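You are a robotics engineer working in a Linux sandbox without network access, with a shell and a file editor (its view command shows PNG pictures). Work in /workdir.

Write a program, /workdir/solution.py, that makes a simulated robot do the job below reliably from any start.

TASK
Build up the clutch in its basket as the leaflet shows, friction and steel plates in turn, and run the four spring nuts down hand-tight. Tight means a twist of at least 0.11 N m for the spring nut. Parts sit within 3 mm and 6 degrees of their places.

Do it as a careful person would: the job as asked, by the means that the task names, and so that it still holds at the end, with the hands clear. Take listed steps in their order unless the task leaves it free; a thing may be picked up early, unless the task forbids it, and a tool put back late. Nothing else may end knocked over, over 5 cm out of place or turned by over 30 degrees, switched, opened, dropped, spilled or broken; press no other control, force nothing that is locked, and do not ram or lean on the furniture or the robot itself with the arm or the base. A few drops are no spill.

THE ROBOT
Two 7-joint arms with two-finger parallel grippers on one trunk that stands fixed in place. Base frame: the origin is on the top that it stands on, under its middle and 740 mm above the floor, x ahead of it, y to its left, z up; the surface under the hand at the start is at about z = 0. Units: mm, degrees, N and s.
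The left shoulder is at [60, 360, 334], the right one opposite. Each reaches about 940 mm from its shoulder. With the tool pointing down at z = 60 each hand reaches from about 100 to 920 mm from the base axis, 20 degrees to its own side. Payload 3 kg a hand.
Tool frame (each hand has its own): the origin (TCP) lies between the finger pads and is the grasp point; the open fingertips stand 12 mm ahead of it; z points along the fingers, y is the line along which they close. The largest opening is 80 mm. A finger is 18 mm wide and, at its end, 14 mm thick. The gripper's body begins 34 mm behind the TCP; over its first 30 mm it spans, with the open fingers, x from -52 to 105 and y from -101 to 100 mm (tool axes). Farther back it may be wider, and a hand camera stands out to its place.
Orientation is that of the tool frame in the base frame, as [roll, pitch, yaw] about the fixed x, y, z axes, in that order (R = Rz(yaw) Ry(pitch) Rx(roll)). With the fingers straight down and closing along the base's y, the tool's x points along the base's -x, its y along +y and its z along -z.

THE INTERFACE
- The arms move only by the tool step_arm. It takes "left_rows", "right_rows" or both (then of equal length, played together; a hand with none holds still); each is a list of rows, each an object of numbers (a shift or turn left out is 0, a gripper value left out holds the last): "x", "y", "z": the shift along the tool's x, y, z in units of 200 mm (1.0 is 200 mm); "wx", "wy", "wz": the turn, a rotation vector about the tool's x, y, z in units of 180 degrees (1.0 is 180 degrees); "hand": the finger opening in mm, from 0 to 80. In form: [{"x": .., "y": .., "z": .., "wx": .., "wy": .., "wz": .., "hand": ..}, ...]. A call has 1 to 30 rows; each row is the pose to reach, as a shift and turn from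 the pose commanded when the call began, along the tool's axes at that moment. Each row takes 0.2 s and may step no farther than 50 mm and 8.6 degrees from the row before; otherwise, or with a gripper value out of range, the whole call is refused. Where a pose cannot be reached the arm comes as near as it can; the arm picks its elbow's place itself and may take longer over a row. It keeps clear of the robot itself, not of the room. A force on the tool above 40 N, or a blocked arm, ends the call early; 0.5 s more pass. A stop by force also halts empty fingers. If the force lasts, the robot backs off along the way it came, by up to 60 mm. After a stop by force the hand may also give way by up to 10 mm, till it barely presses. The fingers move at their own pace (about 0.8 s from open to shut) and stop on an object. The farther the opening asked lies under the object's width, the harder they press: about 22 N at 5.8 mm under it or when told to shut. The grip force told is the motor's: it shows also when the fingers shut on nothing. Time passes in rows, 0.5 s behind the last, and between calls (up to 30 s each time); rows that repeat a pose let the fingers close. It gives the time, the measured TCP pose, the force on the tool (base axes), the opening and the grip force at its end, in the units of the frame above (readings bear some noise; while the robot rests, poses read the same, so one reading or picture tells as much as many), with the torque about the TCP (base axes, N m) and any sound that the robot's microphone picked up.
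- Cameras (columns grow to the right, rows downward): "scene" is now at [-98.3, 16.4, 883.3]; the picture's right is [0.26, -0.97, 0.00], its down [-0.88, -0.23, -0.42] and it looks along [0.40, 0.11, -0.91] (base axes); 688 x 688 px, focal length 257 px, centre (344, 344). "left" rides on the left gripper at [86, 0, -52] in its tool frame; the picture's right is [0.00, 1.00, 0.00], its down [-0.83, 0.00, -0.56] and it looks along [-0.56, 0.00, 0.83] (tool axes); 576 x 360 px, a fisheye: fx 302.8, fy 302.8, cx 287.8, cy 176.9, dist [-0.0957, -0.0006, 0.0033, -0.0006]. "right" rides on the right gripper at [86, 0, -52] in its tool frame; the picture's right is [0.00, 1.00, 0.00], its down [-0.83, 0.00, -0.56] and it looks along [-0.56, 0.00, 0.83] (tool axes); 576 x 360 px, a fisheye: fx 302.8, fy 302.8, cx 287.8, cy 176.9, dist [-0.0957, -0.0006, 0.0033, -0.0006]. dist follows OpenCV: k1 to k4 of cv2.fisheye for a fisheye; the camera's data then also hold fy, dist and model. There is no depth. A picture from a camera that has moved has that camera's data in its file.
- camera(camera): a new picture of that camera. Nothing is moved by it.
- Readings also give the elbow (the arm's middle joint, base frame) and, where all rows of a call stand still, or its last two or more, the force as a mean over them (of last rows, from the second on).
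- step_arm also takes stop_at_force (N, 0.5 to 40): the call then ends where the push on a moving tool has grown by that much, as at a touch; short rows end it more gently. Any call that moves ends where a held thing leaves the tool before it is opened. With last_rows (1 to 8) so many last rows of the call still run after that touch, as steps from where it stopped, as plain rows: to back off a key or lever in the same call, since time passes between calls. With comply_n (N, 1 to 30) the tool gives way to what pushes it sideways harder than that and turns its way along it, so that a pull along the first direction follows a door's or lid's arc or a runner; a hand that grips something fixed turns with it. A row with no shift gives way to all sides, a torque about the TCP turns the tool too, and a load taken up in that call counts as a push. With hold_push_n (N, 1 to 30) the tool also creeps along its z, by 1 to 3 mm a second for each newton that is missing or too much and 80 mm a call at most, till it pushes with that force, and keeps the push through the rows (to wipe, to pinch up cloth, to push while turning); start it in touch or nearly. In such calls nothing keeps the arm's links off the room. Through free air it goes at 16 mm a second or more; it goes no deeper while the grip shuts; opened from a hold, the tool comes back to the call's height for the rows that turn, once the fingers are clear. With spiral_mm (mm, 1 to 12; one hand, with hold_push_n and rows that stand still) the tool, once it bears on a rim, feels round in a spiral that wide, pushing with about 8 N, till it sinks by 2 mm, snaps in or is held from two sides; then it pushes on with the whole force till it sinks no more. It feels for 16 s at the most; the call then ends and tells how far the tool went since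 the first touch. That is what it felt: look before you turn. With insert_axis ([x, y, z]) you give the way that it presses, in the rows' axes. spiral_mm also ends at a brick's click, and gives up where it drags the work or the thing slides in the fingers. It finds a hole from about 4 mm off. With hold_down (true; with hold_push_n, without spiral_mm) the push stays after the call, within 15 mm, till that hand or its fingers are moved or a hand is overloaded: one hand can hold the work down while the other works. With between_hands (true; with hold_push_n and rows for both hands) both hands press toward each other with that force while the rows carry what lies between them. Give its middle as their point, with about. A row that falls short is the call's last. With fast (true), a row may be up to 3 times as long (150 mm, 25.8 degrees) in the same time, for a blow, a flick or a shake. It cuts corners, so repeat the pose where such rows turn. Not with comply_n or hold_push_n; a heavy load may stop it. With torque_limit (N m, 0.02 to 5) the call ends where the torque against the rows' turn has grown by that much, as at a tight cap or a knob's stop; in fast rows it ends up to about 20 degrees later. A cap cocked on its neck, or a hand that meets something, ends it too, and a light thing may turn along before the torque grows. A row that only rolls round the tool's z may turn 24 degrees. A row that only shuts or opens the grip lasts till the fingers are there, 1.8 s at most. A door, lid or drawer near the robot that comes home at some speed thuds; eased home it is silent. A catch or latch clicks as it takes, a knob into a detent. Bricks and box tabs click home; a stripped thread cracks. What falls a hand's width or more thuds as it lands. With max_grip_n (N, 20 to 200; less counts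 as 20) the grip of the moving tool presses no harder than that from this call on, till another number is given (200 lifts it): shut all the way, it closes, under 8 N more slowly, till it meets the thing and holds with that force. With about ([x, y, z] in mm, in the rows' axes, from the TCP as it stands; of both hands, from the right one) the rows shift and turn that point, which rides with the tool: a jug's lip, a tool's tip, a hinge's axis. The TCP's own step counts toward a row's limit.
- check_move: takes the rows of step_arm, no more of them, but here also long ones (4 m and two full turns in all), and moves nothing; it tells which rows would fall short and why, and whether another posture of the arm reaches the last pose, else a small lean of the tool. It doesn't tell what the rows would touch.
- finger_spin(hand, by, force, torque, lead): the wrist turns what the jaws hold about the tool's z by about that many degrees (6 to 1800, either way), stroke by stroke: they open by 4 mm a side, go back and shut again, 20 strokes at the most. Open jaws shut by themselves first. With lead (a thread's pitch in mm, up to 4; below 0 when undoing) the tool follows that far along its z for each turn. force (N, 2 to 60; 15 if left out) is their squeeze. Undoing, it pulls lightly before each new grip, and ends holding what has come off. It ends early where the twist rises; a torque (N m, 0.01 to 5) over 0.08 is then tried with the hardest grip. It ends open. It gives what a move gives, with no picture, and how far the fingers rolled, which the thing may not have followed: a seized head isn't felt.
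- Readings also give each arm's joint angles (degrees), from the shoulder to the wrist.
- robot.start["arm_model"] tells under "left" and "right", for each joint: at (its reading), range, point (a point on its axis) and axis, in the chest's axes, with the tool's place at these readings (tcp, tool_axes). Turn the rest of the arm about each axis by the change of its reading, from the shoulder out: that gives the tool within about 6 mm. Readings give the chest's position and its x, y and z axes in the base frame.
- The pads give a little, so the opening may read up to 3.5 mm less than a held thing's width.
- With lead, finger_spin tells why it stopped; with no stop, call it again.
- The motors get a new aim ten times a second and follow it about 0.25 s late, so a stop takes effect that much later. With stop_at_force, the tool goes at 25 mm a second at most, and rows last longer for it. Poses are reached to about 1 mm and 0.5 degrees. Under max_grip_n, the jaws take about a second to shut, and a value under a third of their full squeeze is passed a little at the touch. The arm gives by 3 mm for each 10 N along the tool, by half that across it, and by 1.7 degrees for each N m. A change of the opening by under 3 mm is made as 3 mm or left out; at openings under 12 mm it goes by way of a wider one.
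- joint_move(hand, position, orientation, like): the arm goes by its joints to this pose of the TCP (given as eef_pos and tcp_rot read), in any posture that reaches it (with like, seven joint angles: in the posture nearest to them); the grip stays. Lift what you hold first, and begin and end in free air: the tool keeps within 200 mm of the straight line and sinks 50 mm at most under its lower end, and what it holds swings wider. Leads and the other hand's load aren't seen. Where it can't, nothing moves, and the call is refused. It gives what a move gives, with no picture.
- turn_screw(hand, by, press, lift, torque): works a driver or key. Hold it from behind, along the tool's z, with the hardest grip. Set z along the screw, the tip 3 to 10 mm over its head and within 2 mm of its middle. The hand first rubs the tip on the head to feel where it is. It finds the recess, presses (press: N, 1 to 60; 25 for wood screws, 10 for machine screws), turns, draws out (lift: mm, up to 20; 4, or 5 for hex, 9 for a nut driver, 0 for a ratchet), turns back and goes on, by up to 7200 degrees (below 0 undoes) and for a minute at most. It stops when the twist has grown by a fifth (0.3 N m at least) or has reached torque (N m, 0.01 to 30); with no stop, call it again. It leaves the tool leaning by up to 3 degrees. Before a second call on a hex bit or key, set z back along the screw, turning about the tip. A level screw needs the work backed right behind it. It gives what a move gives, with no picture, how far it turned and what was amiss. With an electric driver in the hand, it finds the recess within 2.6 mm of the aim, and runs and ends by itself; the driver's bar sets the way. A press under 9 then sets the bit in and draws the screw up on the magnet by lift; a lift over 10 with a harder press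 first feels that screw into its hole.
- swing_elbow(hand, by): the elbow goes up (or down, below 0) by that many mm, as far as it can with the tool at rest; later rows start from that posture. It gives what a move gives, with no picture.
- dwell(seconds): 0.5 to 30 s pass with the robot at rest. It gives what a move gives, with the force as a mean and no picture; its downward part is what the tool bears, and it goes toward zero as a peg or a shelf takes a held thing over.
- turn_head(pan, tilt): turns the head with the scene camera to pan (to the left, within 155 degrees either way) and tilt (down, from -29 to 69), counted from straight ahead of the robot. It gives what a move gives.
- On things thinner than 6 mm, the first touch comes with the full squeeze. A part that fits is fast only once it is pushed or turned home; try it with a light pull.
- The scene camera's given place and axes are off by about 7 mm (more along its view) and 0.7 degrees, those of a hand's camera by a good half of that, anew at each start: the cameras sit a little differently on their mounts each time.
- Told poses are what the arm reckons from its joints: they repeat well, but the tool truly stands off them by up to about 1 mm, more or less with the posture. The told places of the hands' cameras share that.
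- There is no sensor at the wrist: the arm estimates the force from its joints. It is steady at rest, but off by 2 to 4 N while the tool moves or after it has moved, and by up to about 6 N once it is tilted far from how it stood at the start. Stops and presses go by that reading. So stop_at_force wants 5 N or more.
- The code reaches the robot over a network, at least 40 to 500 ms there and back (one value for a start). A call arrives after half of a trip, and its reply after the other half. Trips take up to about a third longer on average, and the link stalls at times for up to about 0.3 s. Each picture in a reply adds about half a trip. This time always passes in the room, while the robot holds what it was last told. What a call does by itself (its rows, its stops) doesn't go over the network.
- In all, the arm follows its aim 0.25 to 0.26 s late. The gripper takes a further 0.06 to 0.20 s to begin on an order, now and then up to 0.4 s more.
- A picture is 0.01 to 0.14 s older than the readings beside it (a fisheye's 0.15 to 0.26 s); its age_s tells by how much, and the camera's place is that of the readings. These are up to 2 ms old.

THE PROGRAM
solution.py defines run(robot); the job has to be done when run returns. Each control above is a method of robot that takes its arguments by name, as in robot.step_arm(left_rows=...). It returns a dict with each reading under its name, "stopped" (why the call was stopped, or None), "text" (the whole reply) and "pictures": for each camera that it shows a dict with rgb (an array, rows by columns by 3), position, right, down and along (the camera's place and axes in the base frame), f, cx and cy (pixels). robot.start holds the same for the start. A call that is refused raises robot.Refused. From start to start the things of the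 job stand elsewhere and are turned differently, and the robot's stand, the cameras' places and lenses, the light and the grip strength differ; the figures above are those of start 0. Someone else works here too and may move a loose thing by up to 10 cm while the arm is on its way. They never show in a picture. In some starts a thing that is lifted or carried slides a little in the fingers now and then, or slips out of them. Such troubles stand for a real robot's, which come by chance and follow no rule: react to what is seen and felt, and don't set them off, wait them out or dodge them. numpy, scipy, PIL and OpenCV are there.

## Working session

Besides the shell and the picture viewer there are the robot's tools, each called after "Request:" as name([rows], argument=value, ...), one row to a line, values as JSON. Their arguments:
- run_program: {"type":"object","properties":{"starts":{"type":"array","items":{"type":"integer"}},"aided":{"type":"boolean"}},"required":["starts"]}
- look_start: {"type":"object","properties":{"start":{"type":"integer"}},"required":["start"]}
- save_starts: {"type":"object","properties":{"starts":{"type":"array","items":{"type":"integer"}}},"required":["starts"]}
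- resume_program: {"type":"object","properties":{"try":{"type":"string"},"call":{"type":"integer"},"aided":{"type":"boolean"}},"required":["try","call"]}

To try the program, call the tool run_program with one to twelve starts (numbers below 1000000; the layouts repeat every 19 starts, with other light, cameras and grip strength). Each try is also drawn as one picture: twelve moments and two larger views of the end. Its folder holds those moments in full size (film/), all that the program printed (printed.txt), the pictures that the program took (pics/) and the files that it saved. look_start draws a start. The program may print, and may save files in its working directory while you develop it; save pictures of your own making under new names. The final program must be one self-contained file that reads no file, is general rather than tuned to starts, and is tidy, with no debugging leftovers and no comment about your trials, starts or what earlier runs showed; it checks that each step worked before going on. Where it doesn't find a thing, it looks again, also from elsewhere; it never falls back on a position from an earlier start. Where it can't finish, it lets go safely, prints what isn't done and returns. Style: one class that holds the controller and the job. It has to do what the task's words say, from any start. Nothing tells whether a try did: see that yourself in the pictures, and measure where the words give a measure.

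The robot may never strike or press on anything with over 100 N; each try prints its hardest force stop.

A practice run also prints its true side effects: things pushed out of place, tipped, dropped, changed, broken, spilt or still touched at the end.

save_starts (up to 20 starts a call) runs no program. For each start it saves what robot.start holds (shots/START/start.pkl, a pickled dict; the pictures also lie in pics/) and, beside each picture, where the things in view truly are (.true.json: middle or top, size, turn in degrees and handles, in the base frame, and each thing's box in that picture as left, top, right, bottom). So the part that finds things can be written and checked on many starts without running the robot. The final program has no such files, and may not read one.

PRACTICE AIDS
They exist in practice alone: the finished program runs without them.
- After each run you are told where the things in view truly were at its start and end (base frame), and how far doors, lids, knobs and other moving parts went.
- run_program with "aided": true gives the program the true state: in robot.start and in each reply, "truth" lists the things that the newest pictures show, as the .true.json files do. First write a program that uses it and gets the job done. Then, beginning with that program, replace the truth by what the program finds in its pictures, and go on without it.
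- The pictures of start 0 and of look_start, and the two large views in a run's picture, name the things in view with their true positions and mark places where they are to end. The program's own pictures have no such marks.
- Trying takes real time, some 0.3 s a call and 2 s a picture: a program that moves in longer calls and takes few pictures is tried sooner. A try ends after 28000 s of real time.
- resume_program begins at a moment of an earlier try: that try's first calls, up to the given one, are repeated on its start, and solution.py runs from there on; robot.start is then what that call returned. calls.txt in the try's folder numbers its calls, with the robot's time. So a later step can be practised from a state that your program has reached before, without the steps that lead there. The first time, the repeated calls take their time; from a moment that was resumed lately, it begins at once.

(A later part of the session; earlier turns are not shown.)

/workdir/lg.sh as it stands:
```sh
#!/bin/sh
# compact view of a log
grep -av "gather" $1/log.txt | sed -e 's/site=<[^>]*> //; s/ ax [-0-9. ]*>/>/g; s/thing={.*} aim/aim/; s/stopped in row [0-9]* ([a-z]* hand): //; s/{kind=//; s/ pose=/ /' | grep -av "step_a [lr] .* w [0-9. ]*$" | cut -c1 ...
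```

Request:
run_program(starts=[62,64,59,79,82,84,86,87,88,89,76,77])

```text
start 62: the program ran to its end; ended at 1935 s after 571 calls; force stops 0; side effects: none; picture: runs/042_start62/film.png
truly, at the start (base frame, mm): thrust washer middle [340.0, 5.0, 18.0], turned -90.0 degrees; clutch hub middle [308.0, 290.0, 39.0], turned -109.0 degrees; friction plate middle [460.0, 450.0, 18.0], turned -90.0 degrees; steel plate middle [460.0, -30.0, 17.0], turned -90.0 degrees; friction plate middle [460.0, 290.0, 18.0], turned -90.0 degrees; steel plate middle [460.0, -190.0, 17.0], turned -90.0 degrees; friction plate middle [460.0, 130.0, 18.0], turned -90.0 degrees; pressure plate middle [248.0, 525.0, 17.0], turned 47.0 degrees; lifter plate middle [260.0, -5.0, 14.0], turned -90.0 degrees; clutch spring middle [312.0, -281.0, 21.0], turned 104.0 degrees; clutch spring middle [257.0, -123.0, 21.0], turned -48.0 degrees; clutch spring middle [259.0, -254.0, 21.0], turned -161.0 degrees; clutch spring middle [152.0, -254.0, 12.0], turned -134.0 degrees; release bearing middle [350.0, -46.0, 14.0], turned -6.0 degrees; push pin middle [338.0, -235.0, 18.0], turned 29.0 degrees; spring nut middle [276.0, -318.0, 8.0], turned 170.0 degrees
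truly, at the end (base frame, mm): clutch hub middle [283.0, 130.0, 75.0], turned -90.0 degrees; friction plate middle [283.0, 131.0, 61.0], turned -90.0 degrees; friction plate middle [283.0, 130.0, 56.0], turned -89.0 degrees; friction plate middle [283.0, 131.0, 51.0], turned -90.0 degrees; pressure plate middle [283.0, 130.0, 70.0], turned -89.0 degrees; lifter plate middle [283.0, 132.0, 95.0], turned 0.0 degrees; clutch spring middle [302.0, 148.0, 78.0], turned 166.0 degrees; clutch spring middle [265.0, 150.0, 78.0], turned -3.0 degrees; clutch spring middle [302.0, 112.0, 78.0], turned -102.0 degrees; release bearing middle [283.0, 132.0, 100.0], turned -5.0 degrees; push pin middle [283.0, 132.0, 105.0], turned 13.0 degrees; spring nut middle [264.0, 112.0, 102.0], turned -52.0 degrees; spring nut middle [301.0, 112.0, 102.0], turned -140.0 degrees; spring nut middle [265.0, 149.0, 102.0], turned -151.0 degrees; spring nut middle [302.0, 149.0, 102.0], turned -142.0 degrees; folded work t-shirt middle [554.0, -639.0, 29.0], turned -89.0 degrees
The clutch is built up and its nuts are tight.
fitted 19 calls 571 t 1935 cpu 58 mem 253

start 64: the program ran to its end; ended at 2084 s after 580 calls; force stops 0; side effects: none; picture: runs/042_start64/film.png
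truly, at the start (base frame, mm): thrust washer middle [290.0, 5.0, 18.0], turned -90.0 degrees; clutch hub middle [232.0, 295.0, 39.0], turned -90.0 degrees; friction plate middle [410.0, 450.0, 18.0], turned -90.0 degrees; steel plate middle [410.0, -30.0, 17.0], turned -90.0 degrees; friction plate middle [410.0, 290.0, 18.0], turned -90.0 degrees; steel plate middle [410.0, -190.0, 17.0], turned -90.0 degrees; friction plate middle [410.0, 130.0, 18.0], turned -90.0 degrees; pressure plate middle [265.0, 451.0, 17.0], turned 0.0 degrees; lifter plate middle [210.0, -5.0, 14.0], turned -90.0 degrees; clutch spring middle [107.0, -97.0, 12.0], turned 65.0 degrees; clutch spring middle [199.0, -136.0, 21.0], turned -17.0 degrees; clutch spring middle [241.0, -167.0, 21.0], turned -136.0 degrees; clutch spring middle [140.0, -196.0, 12.0], turned -175.0 degrees; release bearing middle [293.0, -122.0, 14.0], turned -36.0 degrees; spring nut middle [172.0, -280.0, 17.0], turned 43.0 degrees; clutch leaflet middle [610.0, 130.0, 133.0], turned -90.0 degrees
truly, at the end (base frame, mm): friction plate middle [232.0, 131.0, 61.0], turned -89.0 degrees; pressure plate middle [232.0, 131.0, 70.0], turned -90.0 degrees; lifter plate middle [231.0, 131.0, 95.0], turned -1.0 degrees; release bearing middle [230.0, 131.0, 100.0], turned -20.0 degrees; push pin middle [230.0, 131.0, 105.0], turned -167.0 degrees; spring nut middle [214.0, 112.0, 102.0], turned -92.0 degrees; spring nut middle [250.0, 112.0, 102.0], turned 45.0 degrees; spring nut middle [214.0, 149.0, 102.0], turned 48.0 degrees; folded work t-shirt middle [504.0, -639.0, 29.0], turned -89.0 degrees; folded work t-shirt middle [521.0, -634.0, 9.0], turned -91.0 degrees
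The clutch is built up and its nuts are tight.
fitted 19 calls 580 t 2084 cpu 53 mem 255

start 59: the program ran to its end; ended at 2053 s after 513 calls; force stops 0; side effects: none; picture: runs/042_start59/film.png
truly, at the start (base frame, mm): thrust washer middle [340.0, 5.0, 18.0], turned -90.0 degrees; clutch hub middle [309.0, 289.0, 39.0], turned -153.0 degrees; friction plate middle [460.0, 450.0, 18.0], turned -90.0 degrees; steel plate middle [460.0, -30.0, 17.0], turned -90.0 degrees; friction plate middle [460.0, 290.0, 18.0], turned -90.0 degrees; steel plate middle [460.0, -190.0, 17.0], turned -90.0 degrees; friction plate middle [460.0, 130.0, 18.0], turned -90.0 degrees; pressure plate middle [258.0, 446.0, 17.0], turned 85.0 degrees; lifter plate middle [260.0, -5.0, 14.0], turned -90.0 degrees; clutch spring middle [129.0, -99.0, 12.0], turned 153.0 degrees; clutch spring middle [159.0, -177.0, 12.0], turned -117.0 degrees; clutch spring middle [280.0, -260.0, 21.0], turned -47.0 degrees; clutch spring middle [219.0, -99.0, 21.0], turned 120.0 degrees; release bearing middle [355.0, -91.0, 14.0], turned 105.0 degrees; push pin middle [313.0, -64.0, 18.0], turned 63.0 degrees; spring nut middle [227.0, -308.0, 8.0], turned 164.0 degrees
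truly, at the end (base frame, mm): friction plate middle [282.0, 130.0, 61.0], turned -90.0 degrees; friction plate middle [282.0, 131.0, 56.0], turned -90.0 degrees; friction plate middle [282.0, 130.0, 51.0], turned -90.0 degrees; pressure plate middle [282.0, 130.0, 70.0], turned 89.0 degrees; lifter plate middle [282.0, 131.0, 95.0], turned -2.0 degrees; release bearing middle [281.0, 131.0, 100.0], turned 123.0 degrees; push pin middle [281.0, 131.0, 105.0], turned 61.0 degrees; spring nut middle [300.0, 111.0, 102.0], turned -172.0 degrees; spring nut middle [264.0, 149.0, 102.0], turned -18.0 degrees; folded work t-shirt middle [554.0, -639.0, 29.0], turned -89.0 degrees; folded work t-shirt middle [571.0, -634.0, 9.0], turned -91.0 degrees; orange work t-shirt middle [182.0, -643.0, 48.0], its own corners (two of the hem, then the upper outer ends) [[182.0, -515.0, 14.0], [207.0, -651.0, 6.0], [60.0, -540.0, 5.0], [247.0, -564.0, 5.0]], the middle of its top edge [153.0, -772.0, 9.0], 13% lying open
The clutch is built up and its nuts are tight.
fitted 19 calls 513 t 2053 cpu 49 mem 253

start 79: the program ran to its end; ended at 1731 s after 475 calls; force stops 0; side effects: none; picture: runs/042_start79/film.png
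truly, at the start (base frame, mm): thrust washer middle [340.0, 5.0, 18.0], turned -90.0 degrees; clutch hub middle [232.0, 284.0, 39.0], turned 159.0 degrees; friction plate middle [460.0, 450.0, 18.0], turned -90.0 degrees; steel plate middle [460.0, -30.0, 17.0], turned -90.0 degrees; friction plate middle [460.0, 290.0, 18.0], turned -90.0 degrees; steel plate middle [460.0, -190.0, 17.0], turned -90.0 degrees; friction plate middle [460.0, 130.0, 18.0], turned -90.0 degrees; pressure plate middle [238.0, 463.0, 17.0], turned -137.0 degrees; lifter plate middle [260.0, -5.0, 14.0], turned -90.0 degrees; clutch spring middle [226.0, -288.0, 21.0], turned 122.0 degrees; clutch spring middle [173.0, -103.0, 12.0], turned 105.0 degrees; clutch spring middle [90.0, -135.0, 12.0], turned 24.0 degrees; clutch spring middle [215.0, -216.0, 21.0], turned 6.0 degrees; release bearing middle [372.0, -130.0, 14.0], turned 72.0 degrees; push pin middle [327.0, -102.0, 18.0], turned -36.0 degrees; spring nut middle [261.0, -107.0, 17.0], turned 116.0 degrees
truly, at the end (base frame, mm): clutch hub middle [282.0, 130.0, 75.0], turned 178.0 degrees; friction plate middle [282.0, 130.0, 61.0], turned -90.0 degrees; friction plate middle [282.0, 130.0, 56.0], turned -90.0 degrees; friction plate middle [282.0, 130.0, 51.0], turned -90.0 degrees; pressure plate middle [282.0, 131.0, 70.0], turned 179.0 degrees; lifter plate middle [282.0, 131.0, 95.0], turned -2.0 degrees; clutch spring middle [263.0, 113.0, 78.0], turned -164.0 degrees; clutch spring middle [265.0, 150.0, 78.0], turned 133.0 degrees; clutch spring middle [300.0, 112.0, 78.0], turned 98.0 degrees; clutch spring middle [300.0, 149.0, 78.0], turned 55.0 degrees; push pin middle [282.0, 132.0, 105.0], turned -21.0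 degrees; spring nut middle [301.0, 148.0, 102.0], turned 100.0 degrees; spring nut middle [264.0, 149.0, 102.0], turned 117.0 degrees; spring nut middle [263.0, 112.0, 102.0], turned 145.0 degrees; spring nut middle [300.0, 111.0, 102.0], turned -86.0 degrees; folded work t-shirt middle [554.0, -639.0, 29.0], turned -89.0 degrees
The clutch is built up and its nuts are tight.
fitted 19 calls 475 t 1731 cpu 51 mem 258

start 82: the program ran to its end; ended at 1755 s after 721 calls; force stops 0; side effects: none; picture: runs/042_start82/film.png
truly, at the start (base frame, mm): thrust washer middle [340.0, 5.0, 18.0], turned -90.0 degrees; clutch hub middle [233.0, 312.0, 39.0], turned 89.0 degrees; friction plate middle [460.0, 450.0, 18.0], turned -90.0 degrees; steel plate middle [460.0, -30.0, 17.0], turned -90.0 degrees; friction plate middle [460.0, 290.0, 18.0], turned -90.0 degrees; steel plate middle [460.0, -190.0, 17.0], turned -90.0 degrees; friction plate middle [460.0, 130.0, 18.0], turned -90.0 degrees; pressure plate middle [262.0, 510.0, 17.0], turned -35.0 degrees; lifter plate middle [260.0, -5.0, 14.0], turned -90.0 degrees; clutch spring middle [259.0, -241.0, 21.0], turned 167.0 degrees; clutch spring middle [296.0, -289.0, 21.0], turned 102.0 degrees; clutch spring middle [131.0, -189.0, 12.0], turned -143.0 degrees; clutch spring middle [201.0, -203.0, 21.0], turned 161.0 degrees; release bearing middle [359.0, -68.0, 14.0], turned -27.0 degrees; push pin middle [338.0, -169.0, 18.0], turned -1.0 degrees; spring nut middle [161.0, -112.0, 8.0], turned -161.0 degrees
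truly, at the end (base frame, mm): clutch hub middle [282.0, 130.0, 76.0], turned 89.0 degrees; friction plate middle [282.0, 130.0, 61.0], turned -90.0 degrees; friction plate middle [282.0, 130.0, 56.0], turned -90.0 degrees; friction plate middle [282.0, 130.0, 51.0], turned -90.0 degrees; pressure plate middle [282.0, 130.0, 70.0], turned -90.0 degrees; lifter plate middle [281.0, 131.0, 95.0], turned -1.0 degrees; clutch spring middle [300.0, 149.0, 78.0], turned 161.0 degrees; clutch spring middle [300.0, 111.0, 78.0], turned -99.0 degrees; clutch spring middle [263.0, 149.0, 78.0], turned -108.0 degrees; release bearing middle [359.0, -68.0, 14.0], turned -27.0 degrees; push pin middle [338.0, -169.0, 18.0], turned -1.0 degrees; spring nut middle [263.0, 112.0, 102.0], turned 175.0 degrees; spring nut middle [301.0, 148.0, 102.0], turned 34.0 degrees; spring nut middle [264.0, 149.0, 102.0], turned 26.0 degrees; spring nut middle [151.0, -280.0, 8.0], turned 65.0 degrees; folded work t-shirt middle [554.0, -639.0, 29.0], turned -89.0 degrees
Setback: no nut can be taken.
Setback: no nut can be taken.
Setback: the nut will not go into its place.
Setback: the nut will not go into its place.
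Not finished. Still to fit: nut, bearing, pin
fitted 16 calls 721 t 1755 cpu 66 mem 255

start 84: the program ran to its end; ended at 2444 s after 565 calls; force stops 0; side effects: none; picture: runs/042_start84/film.png
truly, at the start (base frame, mm): thrust washer middle [340.0, 5.0, 18.0], turned -90.0 degrees; clutch hub middle [241.0, 279.0, 39.0], turned -83.0 degrees; friction plate middle [460.0, 450.0, 18.0], turned -90.0 degrees; steel plate middle [460.0, -30.0, 17.0], turned -90.0 degrees; friction plate middle [460.0, 290.0, 18.0], turned -90.0 degrees; steel plate middle [460.0, -190.0, 17.0], turned -90.0 degrees; friction plate middle [460.0, 130.0, 18.0], turned -90.0 degrees; pressure plate middle [307.0, 470.0, 17.0], turned -55.0 degrees; lifter plate middle [260.0, -5.0, 14.0], turned -90.0 degrees; clutch spring middle [317.0, -186.0, 21.0], turned -94.0 degrees; clutch spring middle [306.0, -117.0, 21.0], turned 99.0 degrees; clutch spring middle [129.0, -261.0, 12.0], turned -86.0 degrees; clutch spring middle [250.0, -103.0, 21.0], turned 29.0 degrees; release bearing middle [355.0, -105.0, 14.0], turned -90.0 degrees; push pin middle [472.0, -109.0, 18.0], turned 14.0 degrees; spring nut middle [204.0, -219.0, 17.0], turned -63.0 degrees
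truly, at the end (base frame, mm): clutch hub middle [282.0, 130.0, 75.0], turned -91.0 degrees; friction plate middle [282.0, 130.0, 61.0], turned -89.0 degrees; friction plate middle [282.0, 130.0, 56.0], turned -89.0 degrees; friction plate middle [282.0, 130.0, 51.0], turned -89.0 degrees; pressure plate middle [282.0, 130.0, 70.0], turned -89.0 degrees; lifter plate middle [282.0, 131.0, 95.0], turned -1.0 degrees; clutch spring middle [264.0, 113.0, 78.0], turned -34.0 degrees; clutch spring middle [263.0, 149.0, 78.0], turned 159.0 degrees; clutch spring middle [300.0, 112.0, 78.0], turned 18.0 degrees; clutch spring middle [300.0, 149.0, 78.0], turned 89.0 degrees; release bearing middle [281.0, 131.0, 100.0], turned -77.0 degrees; push pin middle [281.0, 131.0, 105.0], turned -47.0 degrees; spring nut middle [301.0, 148.0, 102.0], turned -166.0 degrees; spring nut middle [263.0, 112.0, 102.0], turned -11.0 degrees; spring nut middle [264.0, 149.0, 102.0], turned 36.0 degrees; spring nut middle [300.0, 112.0, 102.0], turned -112.0 degrees
The clutch is built up and its nuts are tight.
fitted 19 calls 565 t 2444 cpu 52 mem 255

start 86: the program ran to its end; ended at 1761 s after 550 calls; force stops 0; side effects: none; picture: runs/042_start86/film.png
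truly, at the start (base frame, mm): thrust washer middle [340.0, 5.0, 18.0], turned -90.0 degrees; clutch hub middle [238.0, 286.0, 39.0], turned 103.0 degrees; friction plate middle [460.0, 450.0, 18.0], turned -90.0 degrees; steel plate middle [460.0, -30.0, 17.0], turned -90.0 degrees; friction plate middle [460.0, 290.0, 18.0], turned -90.0 degrees; steel plate middle [460.0, -190.0, 17.0], turned -90.0 degrees; friction plate middle [460.0, 130.0, 18.0], turned -90.0 degrees; pressure plate middle [266.0, 536.0, 17.0], turned -80.0 degrees; lifter plate middle [260.0, -5.0, 14.0], turned -90.0 degrees; clutch spring middle [240.0, -164.0, 21.0], turned -16.0 degrees; clutch spring middle [293.0, -98.0, 21.0], turned -45.0 degrees; clutch spring middle [166.0, -237.0, 12.0], turned 21.0 degrees; clutch spring middle [134.0, -195.0, 12.0], turned -172.0 degrees; release bearing middle [370.0, -165.0, 14.0], turned 73.0 degrees; push pin middle [319.0, -46.0, 18.0], turned 31.0 degrees; spring nut middle [215.0, -282.0, 17.0], turned 24.0 degrees
truly, at the end (base frame, mm): friction plate middle [282.0, 130.0, 61.0], turned -90.0 degrees; friction plate middle [282.0, 130.0, 56.0], turned -90.0 degrees; friction plate middle [282.0, 130.0, 51.0], turned -90.0 degrees; pressure plate middle [282.0, 130.0, 70.0], turned -90.0 degrees; lifter plate middle [282.0, 131.0, 95.0], turned 0.0 degrees; release bearing middle [282.0, 131.0, 100.0], turned 128.0 degrees; push pin middle [282.0, 130.0, 105.0], turned 33.0 degrees; spring nut middle [300.0, 111.0, 102.0], turned -177.0 degrees; folded work t-shirt middle [554.0, -639.0, 29.0], turned -89.0 degrees; folded work t-shirt middle [571.0, -634.0, 9.0], turned -91.0 degrees; orange work t-shirt middle [182.0, -643.0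, 48.0], its own corners (two of the hem, then the upper outer ends) [[181.0, -515.0, 14.0], [207.0, -651.0, 6.0], [60.0, -540.0, 5.0], [247.0, -564.0, 5.0]], the middle of its top edge [153.0, -772.0, 9.0], 13% lying open
The clutch is built up and its nuts are tight.
fitted 19 calls 550 t 1761 cpu 52 mem 247

start 87: the program ran to its end; ended at 2020 s after 604 calls; force stops 0; side effects: none; picture: runs/042_start87/film.png
truly, at the start (base frame, mm): thrust washer middle [340.0, 5.0, 18.0], turned -90.0 degrees; clutch hub middle [256.0, 296.0, 39.0], turned 45.0 degrees; friction plate middle [460.0, 450.0, 18.0], turned -90.0 degrees; steel plate middle [460.0, -30.0, 17.0], turned -90.0 degrees; friction plate middle [460.0, 290.0, 18.0], turned -90.0 degrees; steel plate middle [460.0, -190.0, 17.0], turned -90.0 degrees; friction plate middle [460.0, 130.0, 18.0], turned -90.0 degrees; pressure plate middle [252.0, 491.0, 17.0], turned 149.0 degrees; lifter plate middle [260.0, -5.0, 14.0], turned -90.0 degrees; clutch spring middle [247.0, -130.0, 21.0], turned 149.0 degrees; clutch spring middle [214.0, -315.0, 9.0], turned 1.0 degrees; clutch spring middle [179.0, -175.0, 9.0], turned -90.0 degrees; clutch spring middle [258.0, -306.0, 12.0], turned -140.0 degrees; release bearing middle [351.0, -127.0, 14.0], turned 149.0 degrees; push pin middle [353.0, -71.0, 18.0], turned 178.0 degrees; spring nut middle [304.0, -307.0, 8.0], turned -179.0 degrees
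truly, at the end (base frame, mm): clutch hub middle [282.0, 130.0, 75.0], turned -1.0 degrees; friction plate middle [282.0, 130.0, 61.0], turned -90.0 degrees; friction plate middle [282.0, 130.0, 56.0], turned -89.0 degrees; friction plate middle [282.0, 130.0, 51.0], turned -90.0 degrees; pressure plate middle [282.0, 130.0, 70.0], turned 90.0 degrees; lifter plate middle [282.0, 131.0, 95.0], turned -1.0 degrees; clutch spring middle [300.0, 148.0, 78.0], turned -150.0 degrees; clutch spring middle [300.0, 112.0, 78.0], turned -59.0 degrees; clutch spring middle [264.0, 149.0, 78.0], turned 57.0 degrees; release bearing middle [282.0, 131.0, 100.0], turned 152.0 degrees; spring nut middle [300.0, 111.0, 102.0], turned -50.0 degrees; spring nut middle [263.0, 112.0, 102.0], turned -95.0 degrees; spring nut middle [301.0, 148.0, 102.0], turned -77.0 degrees; spring nut middle [264.0, 149.0, 102.0], turned -1.0 degrees; folded work t-shirt middle [554.0, -639.0, 29.0], turned -89.0 degrees; folded work t-shirt middle [571.0, -634.0, 9.0], turned -91.0 degrees
The clutch is built up and its nuts are tight.
fitted 19 calls 604 t 2020 cpu 53 mem 255

start 88: the program ran to its end; ended at 1723 s after 521 calls; force stops 0; side effects: none; picture: runs/042_start88/film.png
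truly, at the start (base frame, mm): thrust washer middle [340.0, 5.0, 18.0], turned -90.0 degrees; clutch hub middle [236.0, 336.0, 39.0], turned 100.0 degrees; friction plate middle [460.0, 450.0, 18.0], turned -90.0 degrees; steel plate middle [460.0, -30.0, 17.0], turned -90.0 degrees; friction plate middle [460.0, 290.0, 18.0], turned -90.0 degrees; steel plate middle [460.0, -190.0, 17.0], turned -90.0 degrees; friction plate middle [460.0, 130.0, 18.0], turned -90.0 degrees; pressure plate middle [222.0, 516.0, 17.0], turned 52.0 degrees; lifter plate middle [260.0, -5.0, 14.0], turned -90.0 degrees; clutch spring middle [274.0, -112.0, 21.0], turned -90.0 degrees; clutch spring middle [269.0, -168.0, 21.0], turned 135.0 degrees; clutch spring middle [159.0, -224.0, 12.0], turned 114.0 degrees; clutch spring middle [55.0, -239.0, 12.0], turned 168.0 degrees; release bearing middle [372.0, -113.0, 14.0], turned 171.0 degrees; push pin middle [336.0, -64.0, 18.0], turned 45.0 degrees; spring nut middle [316.0, -199.0, 17.0], turned -122.0 degrees
truly, at the end (base frame, mm): clutch hub middle [283.0, 131.0, 75.0], turned 90.0 degrees; friction plate middle [283.0, 131.0, 61.0], turned -90.0 degrees; steel plate middle [283.0, 130.0, 54.0], turned -89.0 degrees; friction plate middle [283.0, 130.0, 56.0], turned -89.0 degrees; steel plate middle [283.0, 130.0, 58.0], turned -89.0 degrees; friction plate middle [283.0, 131.0, 51.0], turned -90.0 degrees; pressure plate middle [282.0, 131.0, 70.0], turned 0.0 degrees; lifter plate middle [282.0, 130.0, 95.0], turned -1.0 degrees; release bearing middle [282.0, 131.0, 100.0], turned -176.0 degrees; push pin middle [282.0, 131.0, 105.0], turned 58.0 degrees; spring nut middle [301.0, 112.0, 102.0], turned -14.0 degrees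; folded work t-shirt middle [554.0, -639.0, 29.0], turned -89.0 degrees; folded work t-shirt middle [571.0, -634.0, 9.0], turned -91.0 degrees; orange work t-shirt middle [182.0, -643.0, 48.0], its own corners (two of the hem, then the upper outer ends) [[181.0, -515.0, 14.0], [207.0, -651.0, 6.0], [60.0, -540.0, 5.0], [247.0, -564.0, 5.0]], the middle of its top edge [153.0, -772.0, 9.0], 13% lying open
The clutch is built up and its nuts are tight.
fitted 19 calls 521 t 1723 cpu 47 mem 255

start 89: the program ran to its end; ended at 1774 s after 516 calls; force stops 0; side effects: none; picture: runs/042_start89/film.png
truly, at the start (base frame, mm): thrust washer middle [340.0, 5.0, 18.0], turned -90.0 degrees; clutch hub middle [282.0, 295.0, 39.0], turned -90.0 degrees; friction plate middle [460.0, 450.0, 18.0], turned -90.0 degrees; steel plate middle [460.0, -30.0, 17.0], turned -90.0 degrees; friction plate middle [460.0, 290.0, 18.0], turned -90.0 degrees; steel plate middle [460.0, -190.0, 17.0], turned -90.0 degrees; friction plate middle [460.0, 130.0, 18.0], turned -90.0 degrees; pressure plate middle [226.0, 439.0, 17.0], turned -26.0 degrees; lifter plate middle [260.0, -5.0, 14.0], turned -90.0 degrees; clutch spring middle [302.0, -105.0, 21.0], turned 54.0 degrees; clutch spring middle [238.0, -263.0, 21.0], turned -142.0 degrees; clutch spring middle [142.0, -275.0, 12.0], turned -77.0 degrees; clutch spring middle [231.0, -106.0, 21.0], turned 119.0 degrees; release bearing middle [348.0, -68.0, 14.0], turned -91.0 degrees; push pin middle [351.0, -174.0, 18.0], turned 52.0 degrees; spring nut middle [60.0, -188.0, 8.0], turned 122.0 degrees
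truly, at the end (base frame, mm): clutch hub middle [282.0, 130.0, 75.0], turned -92.0 degrees; friction plate middle [282.0, 130.0, 61.0], turned -91.0 degrees; friction plate middle [282.0, 130.0, 56.0], turned -91.0 degrees; friction plate middle [282.0, 130.0, 51.0], turned -91.0 degrees; pressure plate middle [282.0, 130.0, 70.0], turned -91.0 degrees; lifter plate middle [282.0, 131.0, 95.0], turned -2.0 degrees; clutch spring middle [264.0, 149.0, 78.0], turned 114.0 degrees; clutch spring middle [300.0, 148.0, 78.0], turned -83.0 degrees; release bearing middle [282.0, 131.0, 100.0], turned -70.0 degrees; push pin middle [282.0, 130.0, 105.0], turned 55.0 degrees; spring nut middle [300.0, 111.0, 102.0], turned 132.0 degrees; spring nut middle [264.0, 149.0, 102.0], turned 107.0 degrees; spring nut middle [301.0, 148.0, 102.0], turned 165.0 degrees; spring nut middle [263.0, 112.0, 102.0], turned -1.0 degrees; folded work t-shirt middle [554.0, -639.0, 29.0], turned -89.0 degrees; folded work t-shirt middle [571.0, -634.0, 9.0], turned -91.0 degrees
The clutch is built up and its nuts are tight.
fitted 19 calls 516 t 1774 cpu 50 mem 255

start 76: the program ran to its end; ended at 1808 s after 530 calls; force stops 0; side effects: none; picture: runs/042_start76/film.png
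truly, at the start (base frame, mm): thrust washer middle [340.0, 5.0, 18.0], turned -90.0 degrees; clutch hub middle [282.0, 323.0, 39.0], turned 170.0 degrees; friction plate middle [460.0, 450.0, 18.0], turned -90.0 degrees; steel plate middle [460.0, -30.0, 17.0], turned -90.0 degrees; friction plate middle [460.0, 290.0, 18.0], turned -90.0 degrees; steel plate middle [460.0, -190.0, 17.0], turned -90.0 degrees; friction plate middle [460.0, 130.0, 18.0], turned -90.0 degrees; pressure plate middle [318.0, 498.0, 17.0], turned 87.0 degrees; lifter plate middle [260.0, -5.0, 14.0], turned -90.0 degrees; clutch spring middle [203.0, -92.0, 21.0], turned -116.0 degrees; clutch spring middle [102.0, -231.0, 12.0], turned -36.0 degrees; clutch spring middle [178.0, -234.0, 9.0], turned 90.0 degrees; clutch spring middle [105.0, -126.0, 12.0], turned -68.0 degrees; release bearing middle [321.0, -99.0, 14.0], turned -180.0 degrees; push pin middle [352.0, -55.0, 18.0], turned -16.0 degrees; spring nut middle [309.0, -243.0, 17.0], turned -23.0 degrees
truly, at the end (base frame, mm): clutch hub middle [283.0, 130.0, 75.0], turned 180.0 degrees; friction plate middle [282.0, 131.0, 61.0], turned -90.0 degrees; friction plate middle [282.0, 131.0, 56.0], turned -90.0 degrees; friction plate middle [282.0, 130.0, 51.0], turned -90.0 degrees; pressure plate middle [282.0, 131.0, 70.0], turned 0.0 degrees; lifter plate middle [282.0, 131.0, 95.0], turned 0.0 degrees; clutch spring middle [264.0, 149.0, 78.0], turned 7.0 degrees; clutch spring middle [300.0, 112.0, 78.0], turned 42.0 degrees; clutch spring middle [300.0, 149.0, 78.0], turned -10.0 degrees; release bearing middle [282.0, 131.0, 100.0], turned 164.0 degrees; push pin middle [282.0, 131.0, 105.0], turned 0.0 degrees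; spring nut middle [301.0, 149.0, 102.0], turned 41.0 degrees; spring nut middle [264.0, 112.0, 102.0], turned 164.0 degrees; spring nut middle [264.0, 149.0, 102.0], turned -118.0 degrees; spring nut middle [301.0, 112.0, 102.0], turned -5.0 degrees; folded work t-shirt middle [554.0, -639.0, 29.0], turned -89.0 degrees
The clutch is built up and its nuts are tight.
fitted 19 calls 530 t 1808 cpu 51 mem 255

start 77: the program ran to its end; ended at 1741 s after 488 calls; force stops 0; side effects: none; picture: runs/042_start77/film.png
truly, at the start (base frame, mm): thrust washer middle [340.0, 5.0, 18.0], turned -90.0 degrees; clutch hub middle [243.0, 290.0, 39.0], turned 180.0 degrees; friction plate middle [460.0, 450.0, 18.0], turned -90.0 degrees; steel plate middle [460.0, -30.0, 17.0], turned -90.0 degrees; friction plate middle [460.0, 290.0, 18.0], turned -90.0 degrees; steel plate middle [460.0, -190.0, 17.0], turned -90.0 degrees; friction plate middle [460.0, 130.0, 18.0], turned -90.0 degrees; pressure plate middle [277.0, 512.0, 17.0], turned 95.0 degrees; lifter plate middle [260.0, -5.0, 14.0], turned -90.0 degrees; clutch spring middle [286.0, -305.0, 12.0], turned 36.0 degrees; clutch spring middle [207.0, -145.0, 21.0], turned 162.0 degrees; clutch spring middle [269.0, -207.0, 21.0], turned -47.0 degrees; clutch spring middle [316.0, -125.0, 21.0], turned -178.0 degrees; release bearing middle [355.0, -105.0, 14.0], turned -90.0 degrees; push pin middle [367.0, -164.0, 18.0], turned 18.0 degrees; spring nut middle [276.0, -163.0, 17.0], turned -53.0 degrees
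truly, at the end (base frame, mm): clutch hub middle [282.0, 130.0, 75.0], turned 179.0 degrees; friction plate middle [282.0, 130.0, 61.0], turned -90.0 degrees; friction plate middle [282.0, 130.0, 56.0], turned -90.0 degrees; friction plate middle [282.0, 130.0, 51.0], turned -90.0 degrees; pressure plate middle [283.0, 130.0, 70.0], turned 90.0 degrees; lifter plate middle [281.0, 131.0, 95.0], turned -1.0 degrees; clutch spring middle [264.0, 149.0, 78.0], turned -106.0 degrees; clutch spring middle [300.0, 149.0, 78.0], turned 13.0 degrees; clutch spring middle [300.0, 112.0, 78.0], turned -129.0 degrees; release bearing middle [282.0, 131.0, 100.0], turned -76.0 degrees; push pin middle [282.0, 131.0, 105.0], turned 17.0 degrees; spring nut middle [264.0, 112.0, 102.0], turned -40.0 degrees; spring nut middle [301.0, 148.0, 102.0], turned -69.0 degrees; spring nut middle [264.0, 149.0, 102.0], turned -54.0 degrees; spring nut middle [300.0, 112.0, 102.0], turned -23.0 degrees; folded work t-shirt middle [554.0, -639.0, 29.0], turned -89.0 degrees
The clutch is built up and its nuts are tight.
fitted 19 calls 488 t 1741 cpu 45 mem 258
```

```bash
cd /workdir; sh lg.sh runs/042_start82 230 > v/l.txt; grep -an "== " v/l.txt | tail -32; grep -an "== step 17" v/l.txt | head -1
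```

```text
29:== step 1 washer call 35 t 77 cpu 12
43:== step 2 hub call 54 t 122 cpu 12
56:== step 3 friction plate call 70 t 150 cpu 13
70:== step 4 steel plate call 88 t 192 cpu 14
82:== step 5 friction plate call 104 t 220 cpu 14
94:== step 6 steel plate call 120 t 247 cpu 15
106:== step 7 friction plate call 136 t 278 cpu 16
120:== step 8 pressure plate call 154 t 315 cpu 16
128:== step 8 pressure plate call 167 t 339 cpu 17
142:== step 9 spring call 186 t 376 cpu 18
157:== step 10 spring call 205 t 421 cpu 21
170:== step 11 spring call 221 t 450 cpu 24
182:== step 11 spring call 239 t 486 cpu 26
197:== step 12 spring call 259 t 525 cpu 28
224:== step 12 spring call 291 t 560 cpu 29
236:== step 13 lifter call 307 t 587 cpu 30
249:== step 14 nut call 323 t 614 cpu 31
257:== step 14 nut call 336 t 636 cpu 33
282:== step 15 nut call 368 t 907 cpu 36
291:== step 15 nut call 381 t 929 cpu 38
317:== step 16 nut call 412 t 1192 cpu 41
322:== step 16 nut call 415 t 1197 cpu 42
358:== step 16 nut call 457 t 1237 cpu 45
371:== step 16 nut call 470 t 1257 cpu 47
403:== step 16 nut call 506 t 1294 cpu 50
415:== step 16 nut call 523 t 1328 cpu 52
442:== step 17 nut call 558 t 1586 cpu 55
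482:== AFRESH nut 595
491:== step 17 nut call 617 t 1645 cpu 61
540:== AFRESH nut 663
553:== AFRESH nut 691
442:== step 17 nut call 558 t 1586 cpu 55
```

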